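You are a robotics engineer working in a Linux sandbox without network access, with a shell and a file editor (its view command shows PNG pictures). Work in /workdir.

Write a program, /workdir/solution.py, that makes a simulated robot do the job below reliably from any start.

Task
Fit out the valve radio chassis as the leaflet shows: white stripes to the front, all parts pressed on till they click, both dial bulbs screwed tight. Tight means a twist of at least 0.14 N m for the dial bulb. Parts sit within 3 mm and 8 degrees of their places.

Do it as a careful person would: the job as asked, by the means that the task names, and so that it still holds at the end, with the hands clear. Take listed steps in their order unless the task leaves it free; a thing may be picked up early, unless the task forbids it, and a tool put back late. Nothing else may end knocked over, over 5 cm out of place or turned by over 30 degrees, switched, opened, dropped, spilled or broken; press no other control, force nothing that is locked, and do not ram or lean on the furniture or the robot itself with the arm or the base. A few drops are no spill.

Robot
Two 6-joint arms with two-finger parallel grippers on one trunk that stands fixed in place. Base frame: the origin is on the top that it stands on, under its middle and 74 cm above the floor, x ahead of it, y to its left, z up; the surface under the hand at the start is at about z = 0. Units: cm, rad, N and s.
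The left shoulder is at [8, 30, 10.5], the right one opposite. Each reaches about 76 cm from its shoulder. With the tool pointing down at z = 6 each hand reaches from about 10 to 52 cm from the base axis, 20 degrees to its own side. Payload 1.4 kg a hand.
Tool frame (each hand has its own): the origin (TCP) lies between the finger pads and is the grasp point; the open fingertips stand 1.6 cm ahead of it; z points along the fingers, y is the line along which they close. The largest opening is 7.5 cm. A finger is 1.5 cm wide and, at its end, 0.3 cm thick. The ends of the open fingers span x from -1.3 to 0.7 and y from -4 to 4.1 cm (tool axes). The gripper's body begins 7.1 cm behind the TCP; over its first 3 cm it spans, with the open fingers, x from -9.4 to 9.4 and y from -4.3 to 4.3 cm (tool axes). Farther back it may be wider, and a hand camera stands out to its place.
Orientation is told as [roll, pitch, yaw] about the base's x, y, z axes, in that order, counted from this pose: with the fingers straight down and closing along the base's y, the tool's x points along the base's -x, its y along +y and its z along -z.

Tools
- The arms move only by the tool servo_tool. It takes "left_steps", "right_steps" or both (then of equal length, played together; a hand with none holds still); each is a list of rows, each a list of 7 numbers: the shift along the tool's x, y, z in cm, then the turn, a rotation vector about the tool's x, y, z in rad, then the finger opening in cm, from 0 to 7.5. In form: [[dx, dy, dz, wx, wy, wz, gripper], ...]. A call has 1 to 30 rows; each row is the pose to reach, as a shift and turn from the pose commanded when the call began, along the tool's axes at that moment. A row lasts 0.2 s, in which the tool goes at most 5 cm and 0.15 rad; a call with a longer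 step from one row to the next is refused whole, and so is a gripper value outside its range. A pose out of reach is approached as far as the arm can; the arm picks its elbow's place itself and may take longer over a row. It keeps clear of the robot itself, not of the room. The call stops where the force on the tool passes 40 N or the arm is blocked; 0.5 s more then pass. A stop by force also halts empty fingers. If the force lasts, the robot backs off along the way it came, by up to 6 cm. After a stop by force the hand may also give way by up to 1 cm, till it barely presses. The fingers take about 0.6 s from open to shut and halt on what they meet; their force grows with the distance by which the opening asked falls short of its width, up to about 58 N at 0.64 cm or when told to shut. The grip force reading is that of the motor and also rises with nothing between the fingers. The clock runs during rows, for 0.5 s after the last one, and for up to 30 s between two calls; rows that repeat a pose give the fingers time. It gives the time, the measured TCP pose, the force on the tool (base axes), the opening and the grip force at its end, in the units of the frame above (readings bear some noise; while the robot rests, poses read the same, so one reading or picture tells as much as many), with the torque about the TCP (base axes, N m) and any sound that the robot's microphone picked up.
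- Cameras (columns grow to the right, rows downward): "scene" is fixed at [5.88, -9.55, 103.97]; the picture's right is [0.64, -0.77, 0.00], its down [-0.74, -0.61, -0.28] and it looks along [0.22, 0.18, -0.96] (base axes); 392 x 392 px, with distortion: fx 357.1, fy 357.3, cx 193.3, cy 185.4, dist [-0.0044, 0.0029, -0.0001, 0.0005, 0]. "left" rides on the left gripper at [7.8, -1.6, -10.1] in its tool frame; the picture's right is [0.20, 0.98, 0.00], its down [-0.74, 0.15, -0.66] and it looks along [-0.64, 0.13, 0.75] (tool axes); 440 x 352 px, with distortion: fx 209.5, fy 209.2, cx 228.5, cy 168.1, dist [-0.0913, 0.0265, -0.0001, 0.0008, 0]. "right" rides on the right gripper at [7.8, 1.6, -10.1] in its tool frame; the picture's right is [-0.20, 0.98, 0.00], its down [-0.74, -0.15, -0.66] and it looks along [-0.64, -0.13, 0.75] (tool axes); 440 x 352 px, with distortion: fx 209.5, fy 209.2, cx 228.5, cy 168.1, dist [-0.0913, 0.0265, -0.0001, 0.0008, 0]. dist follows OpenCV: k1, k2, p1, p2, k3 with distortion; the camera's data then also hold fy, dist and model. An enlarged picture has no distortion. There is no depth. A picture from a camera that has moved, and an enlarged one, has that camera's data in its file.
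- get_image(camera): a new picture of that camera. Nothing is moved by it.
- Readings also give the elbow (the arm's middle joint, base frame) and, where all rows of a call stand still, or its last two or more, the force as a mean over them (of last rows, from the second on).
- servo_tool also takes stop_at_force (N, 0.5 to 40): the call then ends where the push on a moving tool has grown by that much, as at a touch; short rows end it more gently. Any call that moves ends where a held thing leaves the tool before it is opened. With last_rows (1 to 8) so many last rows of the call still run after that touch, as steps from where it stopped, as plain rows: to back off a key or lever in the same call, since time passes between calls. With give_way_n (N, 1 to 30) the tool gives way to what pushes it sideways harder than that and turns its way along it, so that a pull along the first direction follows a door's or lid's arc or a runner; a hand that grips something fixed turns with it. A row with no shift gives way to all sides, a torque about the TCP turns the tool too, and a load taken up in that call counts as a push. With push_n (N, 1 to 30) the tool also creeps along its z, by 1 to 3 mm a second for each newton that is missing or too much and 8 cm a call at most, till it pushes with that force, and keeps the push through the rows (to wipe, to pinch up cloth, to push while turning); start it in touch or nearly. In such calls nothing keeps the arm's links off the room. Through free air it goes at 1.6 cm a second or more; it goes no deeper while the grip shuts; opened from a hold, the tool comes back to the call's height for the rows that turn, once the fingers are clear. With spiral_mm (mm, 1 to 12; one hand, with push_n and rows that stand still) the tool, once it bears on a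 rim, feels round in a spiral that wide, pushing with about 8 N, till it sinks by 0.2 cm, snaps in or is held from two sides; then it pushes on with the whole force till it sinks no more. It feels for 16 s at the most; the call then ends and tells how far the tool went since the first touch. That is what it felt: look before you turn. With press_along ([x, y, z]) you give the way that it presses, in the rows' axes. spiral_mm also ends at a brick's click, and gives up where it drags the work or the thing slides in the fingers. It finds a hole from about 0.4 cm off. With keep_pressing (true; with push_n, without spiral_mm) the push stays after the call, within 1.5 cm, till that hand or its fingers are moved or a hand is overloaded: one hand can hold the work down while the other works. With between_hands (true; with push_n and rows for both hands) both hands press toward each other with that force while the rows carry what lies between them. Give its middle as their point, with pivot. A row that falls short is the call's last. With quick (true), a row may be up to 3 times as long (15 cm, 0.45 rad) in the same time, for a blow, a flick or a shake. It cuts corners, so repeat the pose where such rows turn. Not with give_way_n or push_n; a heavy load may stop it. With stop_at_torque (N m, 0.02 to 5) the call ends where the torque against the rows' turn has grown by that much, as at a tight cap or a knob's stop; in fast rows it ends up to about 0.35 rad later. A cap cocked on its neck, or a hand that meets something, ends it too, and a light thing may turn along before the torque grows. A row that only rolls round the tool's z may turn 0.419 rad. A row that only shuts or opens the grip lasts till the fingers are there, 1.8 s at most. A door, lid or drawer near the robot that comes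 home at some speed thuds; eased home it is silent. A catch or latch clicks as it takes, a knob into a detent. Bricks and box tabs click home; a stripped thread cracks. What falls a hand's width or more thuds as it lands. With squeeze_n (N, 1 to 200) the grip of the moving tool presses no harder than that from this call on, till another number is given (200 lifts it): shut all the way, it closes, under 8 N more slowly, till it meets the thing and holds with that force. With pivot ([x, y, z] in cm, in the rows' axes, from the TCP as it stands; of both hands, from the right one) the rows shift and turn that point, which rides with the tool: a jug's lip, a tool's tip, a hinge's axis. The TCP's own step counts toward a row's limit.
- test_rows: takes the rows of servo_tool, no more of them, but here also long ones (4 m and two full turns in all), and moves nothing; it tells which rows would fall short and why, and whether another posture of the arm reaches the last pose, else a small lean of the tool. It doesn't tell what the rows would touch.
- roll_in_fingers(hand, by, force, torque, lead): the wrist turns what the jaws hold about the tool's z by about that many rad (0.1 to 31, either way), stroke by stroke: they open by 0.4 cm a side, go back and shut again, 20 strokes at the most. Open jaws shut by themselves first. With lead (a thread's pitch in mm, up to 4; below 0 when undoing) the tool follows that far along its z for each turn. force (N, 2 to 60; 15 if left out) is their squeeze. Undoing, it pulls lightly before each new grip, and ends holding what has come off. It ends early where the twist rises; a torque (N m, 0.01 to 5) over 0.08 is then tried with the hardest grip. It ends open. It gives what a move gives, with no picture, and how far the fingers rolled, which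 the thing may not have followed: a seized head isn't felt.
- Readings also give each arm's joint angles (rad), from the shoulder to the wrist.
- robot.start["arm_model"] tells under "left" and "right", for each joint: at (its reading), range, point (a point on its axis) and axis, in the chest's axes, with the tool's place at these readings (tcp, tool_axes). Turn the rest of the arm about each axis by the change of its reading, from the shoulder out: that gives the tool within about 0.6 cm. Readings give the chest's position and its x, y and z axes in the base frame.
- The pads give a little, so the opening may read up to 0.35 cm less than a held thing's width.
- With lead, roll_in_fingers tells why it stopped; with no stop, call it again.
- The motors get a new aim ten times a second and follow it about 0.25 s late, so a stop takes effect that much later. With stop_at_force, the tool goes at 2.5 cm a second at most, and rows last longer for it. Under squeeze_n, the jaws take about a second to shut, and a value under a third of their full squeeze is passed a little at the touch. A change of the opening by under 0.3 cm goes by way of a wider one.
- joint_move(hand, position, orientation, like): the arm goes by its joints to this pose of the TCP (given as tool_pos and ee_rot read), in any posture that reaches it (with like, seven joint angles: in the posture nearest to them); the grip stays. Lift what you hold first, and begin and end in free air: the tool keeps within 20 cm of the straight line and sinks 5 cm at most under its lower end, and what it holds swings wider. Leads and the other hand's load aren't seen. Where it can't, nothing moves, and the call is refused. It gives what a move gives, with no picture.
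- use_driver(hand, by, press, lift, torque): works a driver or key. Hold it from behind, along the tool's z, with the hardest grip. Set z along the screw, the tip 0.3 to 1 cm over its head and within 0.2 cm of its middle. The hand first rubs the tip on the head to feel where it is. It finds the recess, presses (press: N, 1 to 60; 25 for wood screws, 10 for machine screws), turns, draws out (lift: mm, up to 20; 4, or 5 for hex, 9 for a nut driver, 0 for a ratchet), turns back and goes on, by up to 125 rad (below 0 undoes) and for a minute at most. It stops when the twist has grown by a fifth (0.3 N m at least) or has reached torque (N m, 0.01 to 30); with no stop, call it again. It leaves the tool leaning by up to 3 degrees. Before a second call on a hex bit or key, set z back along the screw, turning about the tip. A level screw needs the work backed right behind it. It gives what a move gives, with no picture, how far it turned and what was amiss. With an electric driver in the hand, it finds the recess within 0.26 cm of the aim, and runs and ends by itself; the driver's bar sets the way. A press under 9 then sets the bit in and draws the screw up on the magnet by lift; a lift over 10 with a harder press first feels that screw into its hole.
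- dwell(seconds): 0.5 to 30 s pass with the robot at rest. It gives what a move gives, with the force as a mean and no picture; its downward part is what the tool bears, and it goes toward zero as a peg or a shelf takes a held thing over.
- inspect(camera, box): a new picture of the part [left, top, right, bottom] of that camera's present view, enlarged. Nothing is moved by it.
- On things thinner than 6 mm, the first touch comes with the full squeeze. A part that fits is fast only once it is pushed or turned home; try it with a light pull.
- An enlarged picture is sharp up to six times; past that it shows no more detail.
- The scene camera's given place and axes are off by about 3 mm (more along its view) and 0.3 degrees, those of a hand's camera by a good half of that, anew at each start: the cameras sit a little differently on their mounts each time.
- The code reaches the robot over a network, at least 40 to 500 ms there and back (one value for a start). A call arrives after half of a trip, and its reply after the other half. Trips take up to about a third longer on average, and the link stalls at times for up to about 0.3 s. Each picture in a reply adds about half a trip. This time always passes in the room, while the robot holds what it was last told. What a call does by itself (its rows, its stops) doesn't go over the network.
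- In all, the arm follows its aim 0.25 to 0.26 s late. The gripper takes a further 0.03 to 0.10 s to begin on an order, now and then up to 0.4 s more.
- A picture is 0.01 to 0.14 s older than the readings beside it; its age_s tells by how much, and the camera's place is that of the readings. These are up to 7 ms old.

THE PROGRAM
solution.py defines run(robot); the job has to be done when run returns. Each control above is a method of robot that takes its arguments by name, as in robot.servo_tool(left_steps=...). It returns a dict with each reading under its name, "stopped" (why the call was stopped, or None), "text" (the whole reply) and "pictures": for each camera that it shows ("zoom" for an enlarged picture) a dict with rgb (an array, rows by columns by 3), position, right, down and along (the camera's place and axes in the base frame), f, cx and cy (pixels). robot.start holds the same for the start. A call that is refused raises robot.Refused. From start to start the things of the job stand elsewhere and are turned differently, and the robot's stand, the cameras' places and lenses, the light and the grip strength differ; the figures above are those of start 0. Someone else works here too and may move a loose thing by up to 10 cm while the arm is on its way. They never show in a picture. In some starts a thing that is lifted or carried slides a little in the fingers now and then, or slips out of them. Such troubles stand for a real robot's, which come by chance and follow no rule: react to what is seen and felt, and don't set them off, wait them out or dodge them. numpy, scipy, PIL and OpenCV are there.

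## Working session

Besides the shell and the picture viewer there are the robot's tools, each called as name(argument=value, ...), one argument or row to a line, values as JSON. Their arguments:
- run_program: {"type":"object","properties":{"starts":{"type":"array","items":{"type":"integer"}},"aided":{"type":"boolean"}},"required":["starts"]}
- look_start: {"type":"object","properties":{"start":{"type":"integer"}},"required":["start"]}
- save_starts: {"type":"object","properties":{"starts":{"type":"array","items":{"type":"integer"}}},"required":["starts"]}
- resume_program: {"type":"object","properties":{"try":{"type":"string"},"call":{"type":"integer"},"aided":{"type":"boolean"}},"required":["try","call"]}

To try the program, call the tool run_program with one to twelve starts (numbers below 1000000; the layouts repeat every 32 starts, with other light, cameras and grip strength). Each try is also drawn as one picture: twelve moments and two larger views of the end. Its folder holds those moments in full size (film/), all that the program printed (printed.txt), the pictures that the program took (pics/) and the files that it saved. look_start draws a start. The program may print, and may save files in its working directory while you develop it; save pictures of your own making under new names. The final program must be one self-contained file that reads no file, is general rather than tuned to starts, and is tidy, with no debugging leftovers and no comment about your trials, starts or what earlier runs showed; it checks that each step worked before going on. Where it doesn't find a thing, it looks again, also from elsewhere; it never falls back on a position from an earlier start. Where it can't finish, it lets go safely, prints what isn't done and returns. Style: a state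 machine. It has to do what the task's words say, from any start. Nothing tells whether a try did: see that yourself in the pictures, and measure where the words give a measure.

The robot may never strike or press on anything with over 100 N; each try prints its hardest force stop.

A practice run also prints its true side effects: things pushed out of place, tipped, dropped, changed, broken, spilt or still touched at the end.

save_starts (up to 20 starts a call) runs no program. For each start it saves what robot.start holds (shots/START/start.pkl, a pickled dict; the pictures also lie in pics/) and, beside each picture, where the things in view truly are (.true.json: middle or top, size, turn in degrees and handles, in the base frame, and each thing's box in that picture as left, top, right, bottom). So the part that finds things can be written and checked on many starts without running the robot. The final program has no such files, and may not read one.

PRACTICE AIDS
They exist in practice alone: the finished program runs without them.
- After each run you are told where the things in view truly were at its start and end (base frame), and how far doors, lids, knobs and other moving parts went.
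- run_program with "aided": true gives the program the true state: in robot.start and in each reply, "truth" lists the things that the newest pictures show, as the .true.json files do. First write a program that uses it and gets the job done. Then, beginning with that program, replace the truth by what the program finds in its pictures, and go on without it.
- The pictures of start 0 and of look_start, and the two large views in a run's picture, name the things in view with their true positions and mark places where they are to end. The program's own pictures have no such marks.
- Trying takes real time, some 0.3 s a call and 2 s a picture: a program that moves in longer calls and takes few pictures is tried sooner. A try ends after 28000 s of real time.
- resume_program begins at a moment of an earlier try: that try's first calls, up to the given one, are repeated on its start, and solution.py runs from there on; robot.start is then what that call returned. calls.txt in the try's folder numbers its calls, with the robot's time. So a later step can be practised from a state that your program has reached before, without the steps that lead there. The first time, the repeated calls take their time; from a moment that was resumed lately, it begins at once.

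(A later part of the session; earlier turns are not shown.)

View /workdir/tmp/s.png

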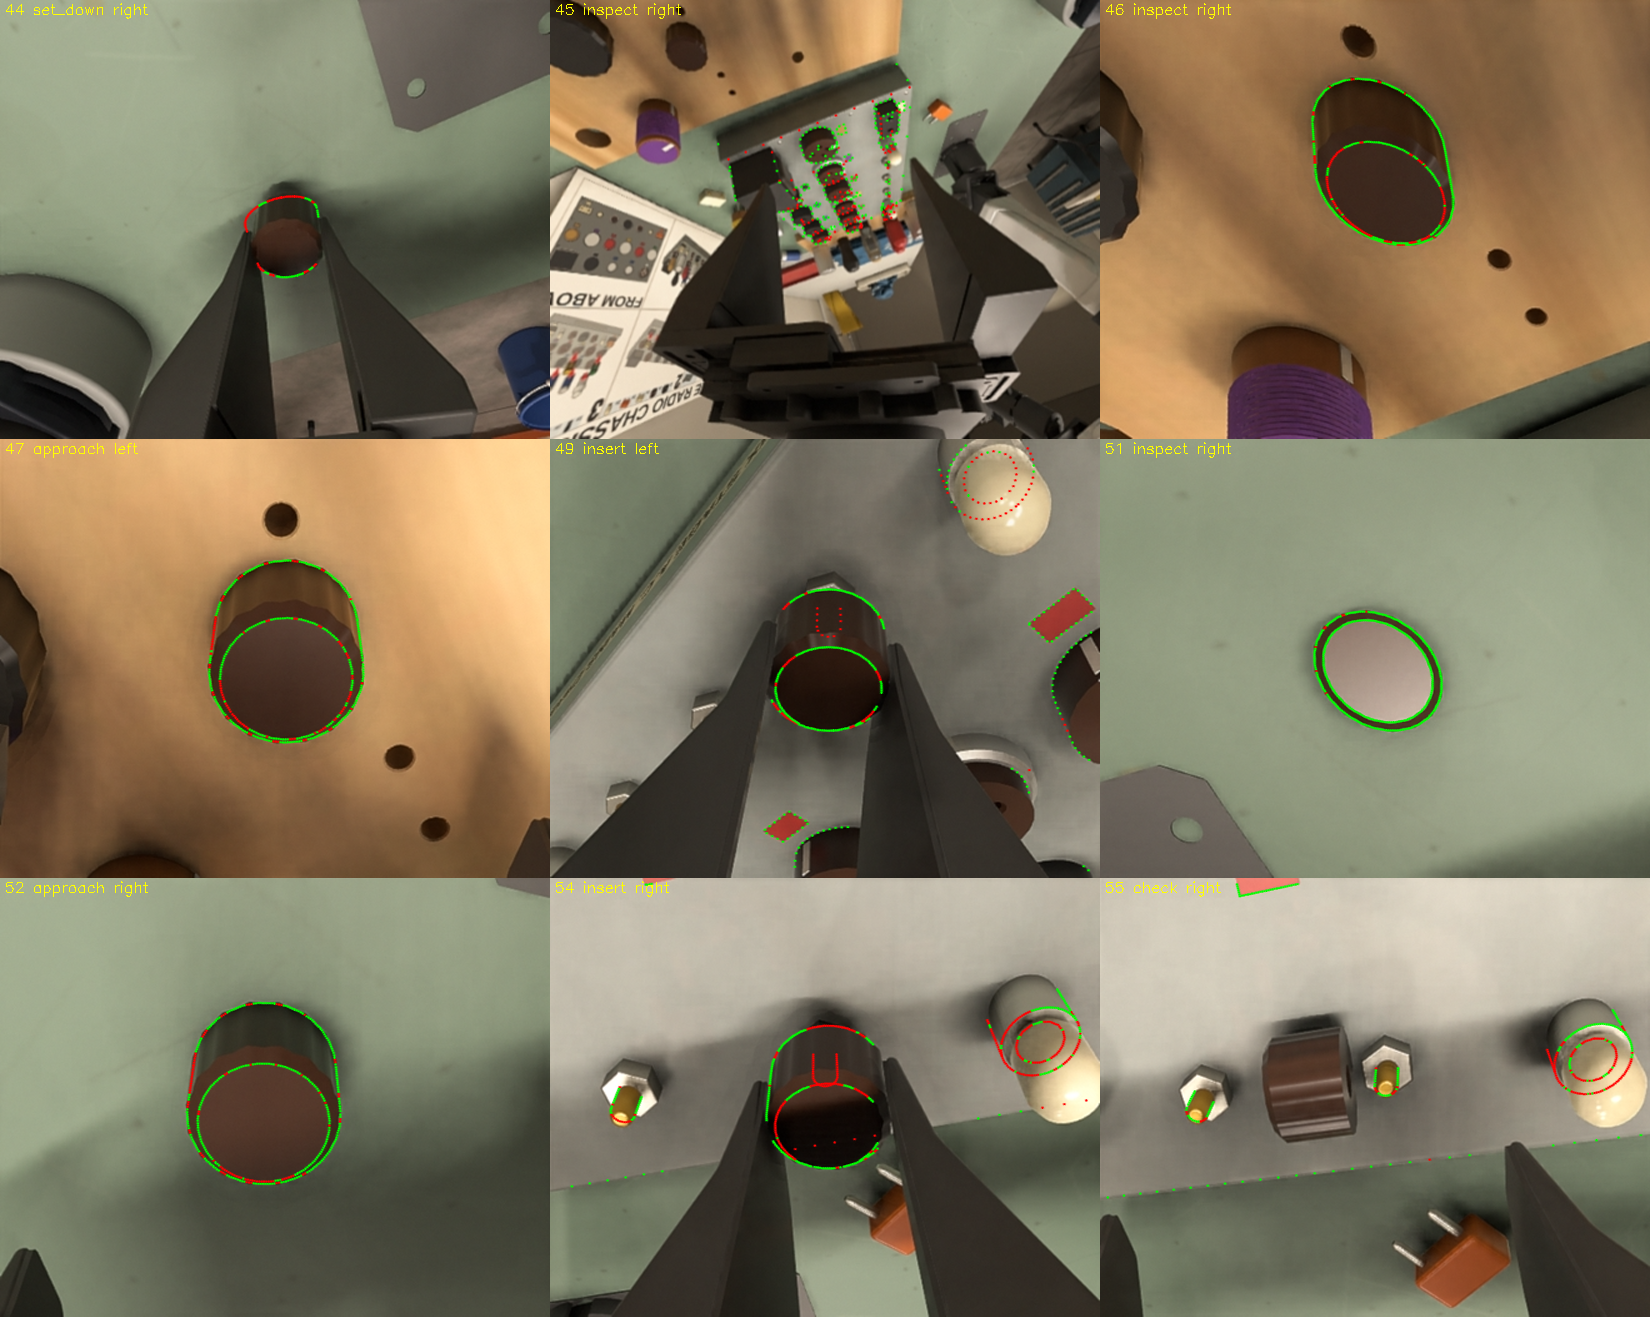

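```bash
cd /workdir; cat > exp/t96.py <<'EOF'
import re,glob,sys,numpy as np
rows=[]
for f in sorted(glob.glob('/workdir/runs/02[0-9]_start*/out.txt')):
    q=None;st=''
    for l in open(f):
        if l[0]!=' ': st=l.split()[0]
        if l.startswith('    goal'): q=np.array(re.findall(r'q \[(.*?)\]',l)[0].split(),float)
        m=re.match(r'    align \[(.*?)\] off \[(.*?)\]',l)
        if m and q is not None and st=='INSERT':
            o=np.array(m[2].split(),float); rows.append((q[2],q[3],np.hypot(*o[:2]),abs(o[2]-float(m[1])),q[1]))
R=np.array(rows)
for a,b in zip([0,.7,.8,.9,1,1.2,1.5,2],[.7,.8,.9,1,1.2,1.5,2,3.2]):
    r=R[(R[:,0]>=a)&(R[:,0]<b)]
    if len(r): print('elbow %.1f-%.1f n%d xy med %.2f p90 %.2f max %.2f | z med %.2f p90 %.2f max %.2f'%(a,b,len(r),*np.percentile(r[:,2],[50,90,100]),*np.percentile(r[:,3],[50,90,100])))
EOF
python exp/t96.py; for s in 20 22 23 31 30; do grep -B12 "all the way down\|met something" runs/025_start$s/out.txt | grep "pick\|GRIP\|##\|thing " | cut -c1-120; done; ./lg 025 26 1032 1060 'learn|search' | cut -c1-120
```

```text
elbow 0.0-0.7 n7 xy med 0.09 p90 0.24 max 0.28 | z med 0.33 p90 0.56 max 0.67
elbow 0.7-0.8 n10 xy med 0.05 p90 0.13 max 0.24 | z med 0.07 p90 0.27 max 0.38
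elbow 0.8-0.9 n10 xy med 0.05 p90 0.11 max 0.13 | z med 0.11 p90 0.27 max 0.48
elbow 0.9-1.0 n24 xy med 0.08 p90 0.13 max 0.20 | z med 0.08 p90 0.21 max 0.30
elbow 1.0-1.2 n60 xy med 0.06 p90 0.14 max 0.26 | z med 0.10 p90 0.22 max 0.43
elbow 1.2-1.5 n169 xy med 0.05 p90 0.12 max 0.18 | z med 0.06 p90 0.21 max 0.40
elbow 1.5-2.0 n326 xy med 0.06 p90 0.13 max 0.33 | z med 0.05 p90 0.20 max 0.41
elbow 2.0-3.2 n180 xy med 0.04 p90 0.13 max 0.29 | z med 0.04 p90 0.18 max 0.80
      search sight_thing 0.70 n229 s0.1 view 78
    thing brown knob True [  2.86 -15.49   1.44] [167.82  89.96]
      search sight_thing 0.69 n241 s1.7 view 79
    thing brown knob True [  2.93 -15.42   1.46] [-15.26  91.64]
    pick right 288 of 1200 z [ 0.67 -0.18 -0.72]
GRIP brown knob t1064 call 460 view 79 cpu 96
   ## Mishap("the hand doesn't get all the way down")
      search sight_thing 0.59 n293 s0.1 view 127
    thing capacitor True [11.37 12.57  1.61] [151.44  89.97]
      search sight_thing 0.61 n293 s0.3 view 128
    thing capacitor True [11.35 12.63  1.62] [167.45  89.89]
    pick left 648 of 2400 z [ 0.67 -0.01 -0.74]
GRIP capacitor t1532 call 889 view 128 cpu 139
   ## Mishap("the hand doesn't get all the way down")
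      search sight_thing 0.53 n271 s0.1 view 143
    thing capacitor True [11.46 12.38  1.52] [136.93  89.91]
      search sight_thing 0.60 n293 s0.3 view 144
    thing capacitor True [11.47 12.36  1.56] [147.16  89.76]
    pick left 648 of 2400 z [ 0.67  0.   -0.75]
GRIP capacitor t1699 call 1007 view 144 cpu 151
   ## Mishap("the hand doesn't get all the way down")
    pick left 96 of 1200 z [ 0.29 -0.21 -0.93]
GRIP purple coil t1192 call 602 view 113 cpu 141
   ## Mishap("the hand doesn't get all the way down")
      search sight_thing 0.46 n285 s0.4 view 90
    thing cream block True [29.82 -4.21  2.85] [-69.3   90.59]
      search sight_thing 0.73 n278 s1.0 view 91
    thing cream block True [29.75 -4.21  2.81] [-39.9   91.44]
    pick right 220 of 800 z [ 0.65 -0.21 -0.73]
GRIP cream block t1103 call 544 view 91 cpu 100
   ## Mishap("the hand doesn't get all the way down")
      search sight_thing 0.52 n277 s0.1 view 115
    thing capacitor True [47.41 20.02  1.46] [83.73 89.69]
      search sight_thing 0.60 n291 s1.1 view 116
    thing capacitor True [47.34 19.89  1.59] [86.64 89.5 ]
    pick left 648 of 2400 z [-0.   -0.66 -0.75]
GRIP capacitor t1393 call 717 view 116 cpu 119
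   ## Mishap("the hand doesn't get all the way down")
      search sight_thing 0.46 n241 s1.2 view 198
    thing purple coil True [46.94 -5.49  1.6 ] [-44.44  90.3 ]
      search sight_thing 0.44 n221 s2.2 view 199
    thing purple coil True [46.92 -5.93  1.56] [-76.05  90.36]
    pick left 360 of 1200 z [-0.07 -0.57 -0.82]
GRIP purple coil t2120 call 1068 view 199 cpu 201
   ## Mishap('the hand met something on its way down')
      search sight_thing 0.46 n281 s0.4 view 205
    thing purple coil True [46.61  9.38  1.5 ] [35.36 89.45]
      search sight_thing 0.51 n271 s1.0 view 206
    thing purple coil True [46.68  9.46  1.42] [ 1.51 89.97]
    pick left 312 of 1200 z [ 0.02 -0.67 -0.74]
GRIP purple coil t2195 call 1114 view 206 cpu 209
   ## Mishap("the hand doesn't get all the way down")
CHECK t1032 c381 v136
INSPECT t1032 c381 v136 brown knob
 chassis not seen, view 137
 thing brown knob True [33.98 3.61 2.01] [-5.27 0.36]
 plan brown knob cost 0.58 direct 184 275
APPROACH t1035 c384 v138
 thing brown knob True [33.99 3.72 2.11] [-7.88 0.17]
 pick left 47 of 1200 z [-0. -0. -1.]
GRIP t1040 c386 v139
 ## Mishap('the hand met something on its way down')
RECOVER t1048 c391 v139
 grip (4.09,) 4.09
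 grip (7.5,) 7.5
INSPECT t1056 c396 v139 brown knob
 thing brown knob True [34.13 3.55 2.19] [-11.69 0.75]
 plan brown knob cost 0.96 direct 175 275
APPROACH t1059 c399 v141
 thing brown knob True [34.05 3.57 2.13] [-11.35 0.56]
 pick left 95 of 1200 z [0.15 -0.08 -0.99]
```

```bash
cd /workdir && wc -l src/*.py && cat src/f_bench.py
```

```text
   144 src/a_geom.py
   417 src/b_vision.py
   309 src/c_models.py
   392 src/d_arm.py
   104 src/e_paths.py
   279 src/f_bench.py
   186 src/g_plan.py
   632 src/h_job.py
  2463 total


# ---------------------------------------------------------------- what is known of the bench
TRUNK = [post_at(0, 0, 5.2, 0, 8), post_at(0, 0, 3.5, 0, 90)]
ARM_PLATES = [block_at(base - (4.0, 10.0, 0), base + (4.0, 10.0, 0.4)) for base in ARM_BASE.values()]
ROBOT_SOLIDS = Solids([hull_planes(np.vstack([r * circle(8) + (x, y, z) for z in (0, top)]))
                       for x, y, r, top in ((0, 0, 5.2, 8), (0, 0, 2.5, 90), (6, 30, 4.5, 14), (6, -30, 4.5, 14))])


class Thing:
    def __init__(self, kind, T):
        self.kind, self.T, self.fitted, self.stripe_seen, self.misses = kind, T, False, False, 0

    def middle(self):
        return apply(self.T, self.kind.middle)

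    def upright(self):
        return self.T[2, 2] > 0.8

    def ends(self):
        return apply(self.T, [(0, 0, -self.kind.tail), (0, 0, self.kind.top)])


class Bench:
    def __init__(self):
        self.chassis, self.furniture, self.parts, self.surveyed = None, [], [], False
        self.mistakes, self.dropped = [], set()

    def things(self, skip=None):
        return [thing for thing in self.furniture + self.parts if thing is not skip]

    def bulk(self, skip=None):
        bulk = TRUNK + ARM_PLATES + [piece for thing in self.things(skip) for piece in placed(thing.kind.bulk, thing.T)]
        if not self.surveyed:
            bulk.append(block_at((-40, -120, -20), (90, 120, 13)))
        if self.chassis is None:
            return bulk + [block_at((50, -120, 0), (90, 120, 30))]
        if not self.furniture:
            bulk += [piece for kind in FURNITURE for piece in placed(kind.bulk, self.chassis @ kind.usual)]
        beyond = [block_at((42, -120, 0), (60, 120, 90)), block_at((-16, -110, 0), (20, -51, 6)), block_at((-25, 38, 0), (42, 90, 10))]
        return bulk + placed(CHASSIS_BULK + beyond, self.chassis)

    def solids(self, skip=None, chassis=True):
        solids = ROBOT_SOLIDS + CHASSIS.solids.at(self.chassis) if chassis and self.chassis is not None else ROBOT_SOLIDS
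        return Solids(solids.bodies + [body for thing in self.things(skip) for body in thing.kind.shape.solids.at(thing.T).bodies])

    def level(self, points, rim=0.0):
        """The height of the ground at these points, with the tops taken so much wider than they are."""
        heights = np.zeros(len(points))
        for T, (length, width, z) in [(self.chassis, (10.4, 16.4, DECK))] + [(f.T, f.kind.top) for f in self.furniture if f.kind.top]:
            heights[(np.abs(apply(inv(T), points)[:, :2]) < (length + rim, width + rim)).all(1)] = z
        return heights

    def within(self, points):
        """Whether points lie on the part of the mat where the kit is laid out."""
        x, y = apply(inv(self.chassis), points)[:, :2].T
        return (points[:, 0] > -9) & (x < 41) & (y > -53) & (y < 37)

    def cells(self, step):
        """Points all over the open bench."""
        cells = apply(self.chassis, grid(-40, 40, -51, 38, step, 1.0))
        cells[:, 2] += self.level(cells)
        taken = Room(TRUNK + [post_at(*base[:2], 6.0, 0, 14) for base in ARM_BASE.values()]
                     + [piece for f in FURNITURE[:2] for piece in placed([block_at((0, -21, 0), (30, 21, 9))], self.chassis @ f.usual)])
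        return cells[self.within(cells) & (taken.clearance(np.c_[cells, np.zeros(len(cells))]) > 0)]

    def free_for(self, kind, poses):
        """Whether such a part could be at these poses: nothing else is there, nor was it looked for there in vain."""
        bulk = TRUNK + placed(CHASSIS_BULK, self.chassis) + [piece for other in self.things() for piece in placed(other.kind.bulk, other.T)]
        bulk += [post_at(x, y, 1.5, 0, 20) for other, (x, y, _) in self.mistakes if other is kind]
        return Room(bulk).clearance(moved_balls(poses, np.array([(0, 0, kind.top / 2, 0.0)])))[:, 0] > 0.3

    def plank_under(self, kind, T):
        """The plank in whose holes a part sits at this pose, if it does."""
        sits = T[2, 2] > 0.8 and abs(T[2, 3] - BOARD_TOP) < 0.6
        return next((thing for thing in self.furniture if sits and thing.kind is kind.holes[0]), None)

    def missing(self, kind):
        return KIT.count(kind) - sum(part.kind is kind for part in self.parts)


# ---------------------------------------------------------------- finding things in pictures
def seek_chassis(view):
    """The best match for the chassis anywhere before the robot."""
    places = grid(12, 44, -44, 60, 8)
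    places = places[view.shows(places + DECK * EZ)]
    if not len(places):
        return Fit(np.eye(4))
    scale = view.focal[0] / np.linalg.norm(places - view.camera[:3, 3], axis=1).mean()
    guesses = [pose(rot_z(yaw), place) for place in places for yaw in (-0.15, -0.05, 0.05, 0.15)]
    fit = search_shape(CHASSIS, guesses, view, spread((9, 9, 0.3), (0.01, 0.01, 0.2)), np.clip(5 * scale, 15, 35), level=DECK, tries=6)
    fit.T = pose(rot_z(np.arctan2(fit.T[1, 0], fit.T[0, 0])), fit.T[:3, 3] * (1, 1, 0))
    return fit


def seek_furniture(kind, views, bench):
    """Where a piece of furniture stands: first by its colours, then by its edges."""
    T, rng, blockers = bench.chassis @ kind.usual, np.random.default_rng(0), bench.solids()
    seen = [view.spot_matches(kind.shape.spots, T[None], blockers)[1].sum() for view in views]
    views = [views[k] for k in np.argsort(seen)[::-1][:8]]
    spots = kind.shape.spots
    swapped = np.c_[spots[:, :6], spots[0, 6:] + MAT - spots[:, 6:]]
    for size in (4.0, 3.0, 2.0, 1.0, 0.5):
        steps = np.vstack([np.zeros(3), size * rng.normal(size=(250, 3))])
        poses = T @ pose(rot_z(0.02 * steps[:, 2]), steps * (1, 1, 0))
        matches, weights = np.concatenate([view.spot_matches(spots, poses, Solids()) for view in views], -1)
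        matches -= np.hstack([view.spot_matches(swapped, poses)[0] for view in views])
        T = poses[np.argmax((matches * weights).sum(1) / (weights.sum(1) + 10))]
    return fit_shape(kind.shape, T, views, spread((0.7, 0.7, 0.01), (0.001, 0.001, 0.02)), (8, 5, 3, 2), blockers, count=200).T


def white_balance(views, bench):
    """The gains at which one camera shows the mat in its usual colour."""
    cells, blockers = bench.cells(2), bench.solids()
    cells = cells[bench.level(cells) == 0] * (1, 1, 0)
    colours = np.vstack([sample(view.rgb, view.project(cells)[0][None])[0][view.shows(cells, 4, blockers)] for view in views])
    ratios = colours / (colours.mean(1, keepdims=True) + 1) - np.array(MAT) / np.mean(MAT)
    colours = colours[np.abs(ratios).max(1) < 0.1]
    return (MAT / np.median(colours, 0)).astype(np.float32) if len(colours) > 30 else np.ones(3, np.float32)


def hunches(kind, view, bench, blockers, rests):
    """Poses at which a picture has the colours of such a part: for each of a few places, the likeliest ways to lie."""
    pixels = 2.0 * np.argwhere(view.paint(kind.colour)[::2, ::2] > 0.45)[:, ::-1]
    poses, ways = [np.zeros((0, 4, 4))], [np.zeros(0)]
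    for way, (level, upright) in enumerate(rests if len(pixels) else []):
        rest = kind.rests(upright)
        height = level + apply(rest[0], kind.middle)[2]
        points = np.unique(np.rint(view.on_level(pixels, height) / 0.5), axis=0) * 0.5 * (1, 1, 0) + height * EZ
        points = points[bench.within(points)]
        points = points[(bench.level(points, 0.5) == min(level, DECK)) | (bench.level(points, -0.5) == min(level, DECK))]
        points = points[::len(points) // 1500 + 1]
        points = points[view.shows(points, 4, blockers)]
        points = points[::len(points) * len(rest) // 5000 + 1] * (1, 1, 0) + level * EZ
        poses.append(shifted(rest, points[:, None]).reshape(-1, 4, 4))
        ways.append(np.tile(100 * way + np.arange(len(rest)) // 4, len(points)))
    poses, ways, chosen = np.concatenate(poses), np.concatenate(ways), []
    if len(poses):
        scores = colour_share(kind, poses, [view])
        centres = apply(poses, kind.middle)[:, 0]
        for _ in range(KIT.count(kind) + 2):
            near = np.flatnonzero((np.linalg.norm(centres - centres[np.argmax(scores)], axis=1) < 3.0) & (scores > 0.2))
            order = near[np.argsort(-scores[near])]
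            chosen += list(poses[order[np.sort(np.unique(ways[order], return_index=True)[1])[:6]]])
            scores[near] = 0
    return chosen


def colour_share(kind, poses, views, blockers=None):
    """For each pose: how far the pictures have the part's colours there, and others round about."""
    total, seen = 0.0, 1.0
    size = np.hypot(kind.radius, max(kind.middle[2], kind.top - kind.middle[2])) + 0.5
    for view in views:
        matches, weights = view.spot_matches(kind.shape.spots, poses, blockers)
        centres, depth = view.project(apply(poses, kind.middle)[:, 0])
        ring = centres[:, None] + (size * view.focal[0] / np.maximum(depth, 1))[:, None, None] * circle(12)[:, :2]
        halo = sample(view.paint(kind.colour), ring).mean(1, keepdims=True)
        total, seen = total + ((matches - 0.7 * halo) * weights).sum(1), seen + weights.sum(1)
    return total / seen


def resting(T, shift, tilt=0.02):
    """The covariance of a part that rests on something, known to so many centimetres."""
    turn = 0.3 * shift if abs(T[2, 2]) < 0.9 else 0.6 * shift
    return spread((shift, shift, 0.1 + 3 * tilt), (tilt, tilt, turn))


def appraise(kind, fit, view, blockers, least=0.0):
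    """Makes a fit's score count the part's colours too; tells what share of it is in sight."""
    matches, weights = view.spot_matches(kind.shape.spots, fit.T[None], blockers)
    facing = view.facing(kind.shape.spots, fit.T[None])
    fit.score *= np.clip(1.3 * (matches * weights).sum() / (weights.sum() + 0.3), least, 1.0)
    return weights.sum() / (facing[facing > 0.2].sum() + 1e-6)


def confirm(kind, T, views, blockers):
    """Fits a part to the pictures that show it best, and scores how far they bear it out."""
    middle = apply(T, kind.middle)
    views = [view for view in views if view.shows(middle[None], 12, blockers)[0]]
    views = sorted(views, key=lambda view: np.linalg.norm(view.camera[:3, 3] - middle) ** 2 / (view.camera[2, 3] - middle[2]))
    steps, weights, scores = [np.zeros(6)], [0.3], [1e-3]
    for view in views[:3]:
        fit = fit_shape(kind.shape, T, [view], resting(T, 0.5, 0.02 if T[2, 2] > 0.9 else 0.06), (5, 3, 2), blockers, count=150)
        weights.append(appraise(kind, fit, view, blockers) ** 2)
        steps.append(difference(fit.T, T))
        scores.append(fit.score)
        if sum(weights) > 1.4 and max(scores) < 0.05:
            break
    return Fit(nudged(T, np.average(steps, 0, np.multiply(weights, np.square(scores)))), score=np.average(scores, 0, weights))


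def candidates(kind, views, bench, anywhere):
    """Fits of a kind of part to the pictures, where such parts are usually laid out or anywhere."""
    blockers, (plank, places, rests) = bench.solids(), USUAL[kind]
    if anywhere:
        levels = (0.0, BOARD_TOP, DECK, SOCKET_TOP) if kind in bench.dropped else (0.0, BOARD_TOP)
        stands = kind.stands or (kind in BLOCKS and kind in bench.dropped)
        rests = [(level, upright) for level in levels for upright in (True, False)[not stands or level == SOCKET_TOP:]]
        rests += [(TRANSFORMER_TOP, False)] * (kind in BLOCKS)
    guesses = [thing.T @ pose(p=(x, y, BOARD_TOP)) for thing in bench.furniture if thing.kind is plank for x, y in places]
    guesses = np.array(guesses + [T for view in views for T in hunches(kind, view, bench, blockers, rests)]).reshape(-1, 4, 4)
    if not len(guesses):
        return []
    shares, middles = colour_share(kind, guesses, views, blockers), apply(guesses, kind.middle)[:, 0]
    shares[:len(places)] += 0.1 if rests else 1.0
    shares[~bench.free_for(kind, guesses)] = -1
    found, wanted = [], bench.missing(kind)
    while shares.max() > 0.05 and len(found) < wanted + 4 and sum(fit.score > 0.3 for fit in found) < wanted:
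        near = np.flatnonzero(np.linalg.norm(middles - middles[np.argmax(shares)], axis=1) < 3.0)
        tried = []
        for T in guesses[near[np.argsort(-shares[near])]]:
            if len(tried) < 4 and all(abs(T[2, 3] - U[2, 3]) > 0.3 or T[:3, 2] @ U[:3, 2] < 0.8 for U in tried):
                tried.append(T)
        found.append(max((confirm(kind, T, views, blockers) for T in tried), key=lambda fit: fit.score))
        found[-1].score += 0 if rests else 0.15
        shares[near] = -1
    return found


def seek_parts(views, bench, anywhere=False):
    """Adds to the bench the missing parts that the pictures show: first the plain cases, then those that are left."""
    for least in (0.33, 0.2) if anywhere else (0.33, 0.14):
        found = [(kind, fit) for kind in filter(bench.missing, KINDS) for fit in candidates(kind, views, bench, anywhere)]
        for kind, fit in sorted(found, key=lambda pair: -pair[1].score):
            if fit.score > least and bench.missing(kind) and bench.free_for(kind, fit.T[None])[0]:
                bench.parts.append(Thing(kind, fit.T))


def levelled(kind, T):
    """The same pose of a lying part, turned about its axis as its symmetry allows till its x points down."""
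    if T[2, 2] > 0.8:
        return T
    turn = np.arctan2(-T[2, 1], -T[2, 0])
    return T @ pose(rot_z(np.pi * np.rint(turn / np.pi) if kind.turns == 2 else turn))


def locate(part, view, bench, doubt):
    """Finds a part in a close picture: as it is thought to rest or, failing that, in any other way about there."""
    kind, T, blockers, room = part.kind, part.T, bench.solids(part), Room(bench.bulk(part))
    reach = min(1.6 * view.focal[0] / np.linalg.norm(part.middle() - view.camera[:3, 3]), 90)

    def best(groups, tilt):
        fits = [search_shape(kind.shape, group, view, doubt + resting(group[0], 0.8, tilt), reach, blockers, count=300) for group in groups]
        for fit in fits:
            appraise(kind, fit, view, blockers, 0.5 * (kind not in LOOKALIKES and fit.score > 0.45))
            if fit.T[2, 2] < 0.8 and room.clearance(np.r_[apply(fit.T, kind.top / 2 * EZ), kind.lying[2, 3]]) < -0.45:
                fit.score *= 0.6
        return max(fits, key=Fit.merit)

    turned = shifted(np.roll(TURNS, 6, 0) @ shifted(T, -part.middle()), part.middle())
    same = [[T]] if part.upright() else np.split(turned, 2)
    fit = best(same, 0.02)
    if fit.score < 0.3:
        balls = moved_balls(T, kind.balls)
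        ground = max(bench.level(part.middle()[None])[0], (balls[:, 2] - balls[:, 3]).min())
        ways = [kind.rests(upright) for upright in ((False, True) if kind in BLOCKS else (not part.upright(),))]
        others = [group for way in ways for group in np.array_split(way, max(len(way) // 12, 1))]
        other = best(same + [shifted(group, part.middle() * (1, 1, 0) + ground * EZ) for group in others], 0.2)
        fit = other if other.merit() > 1.2 * fit.merit() else fit
    return fit


def pins_side(T, view, blockers):
    """Where a picture shows a block's pins: 1 if where they are thought to be, -1 if at its other end, 0 if it doesn't tell."""
    here, there = (fit_shape(BLOCK_PINS, U, [view], spread(0.07, 0.02), (5, 3, 2), blockers, count=100).score for U in (T, T @ BLOCK_FLIP))
    return int(here > max(2 * there, 0.12)) - int(there > max(2 * here, 0.25))


def stripe_turn(part, view, blockers):
    """By how much the stripe of a standing part is turned from where it is thought to be; None if it doesn't show."""
    turns = np.arange(120) * np.pi / 60
    poses, spots = part.T @ pose(rot_z(turns)), part.kind.stripe
    points = apply(poses, spots[:, :3])
    seen = view.shows(points.reshape(-1, 3), 4, blockers).reshape(len(turns), -1) & (view.facing(spots, poses) > 0.2)
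    white = (sample(view.rgb, view.project(points)[0]) * view.gain).min(-1)
    steps = white - np.maximum(np.roll(white, 7, 0), np.roll(white, -7, 0))
    votes = np.where(seen.sum(1) >= 2, np.where(seen, steps, np.inf).min(1), 0)
    votes = sum(np.roll(votes, k) for k in (-1, 0, 1)) / 3
    return turns[np.argmax(votes)] if votes.max() > 30 else None
```

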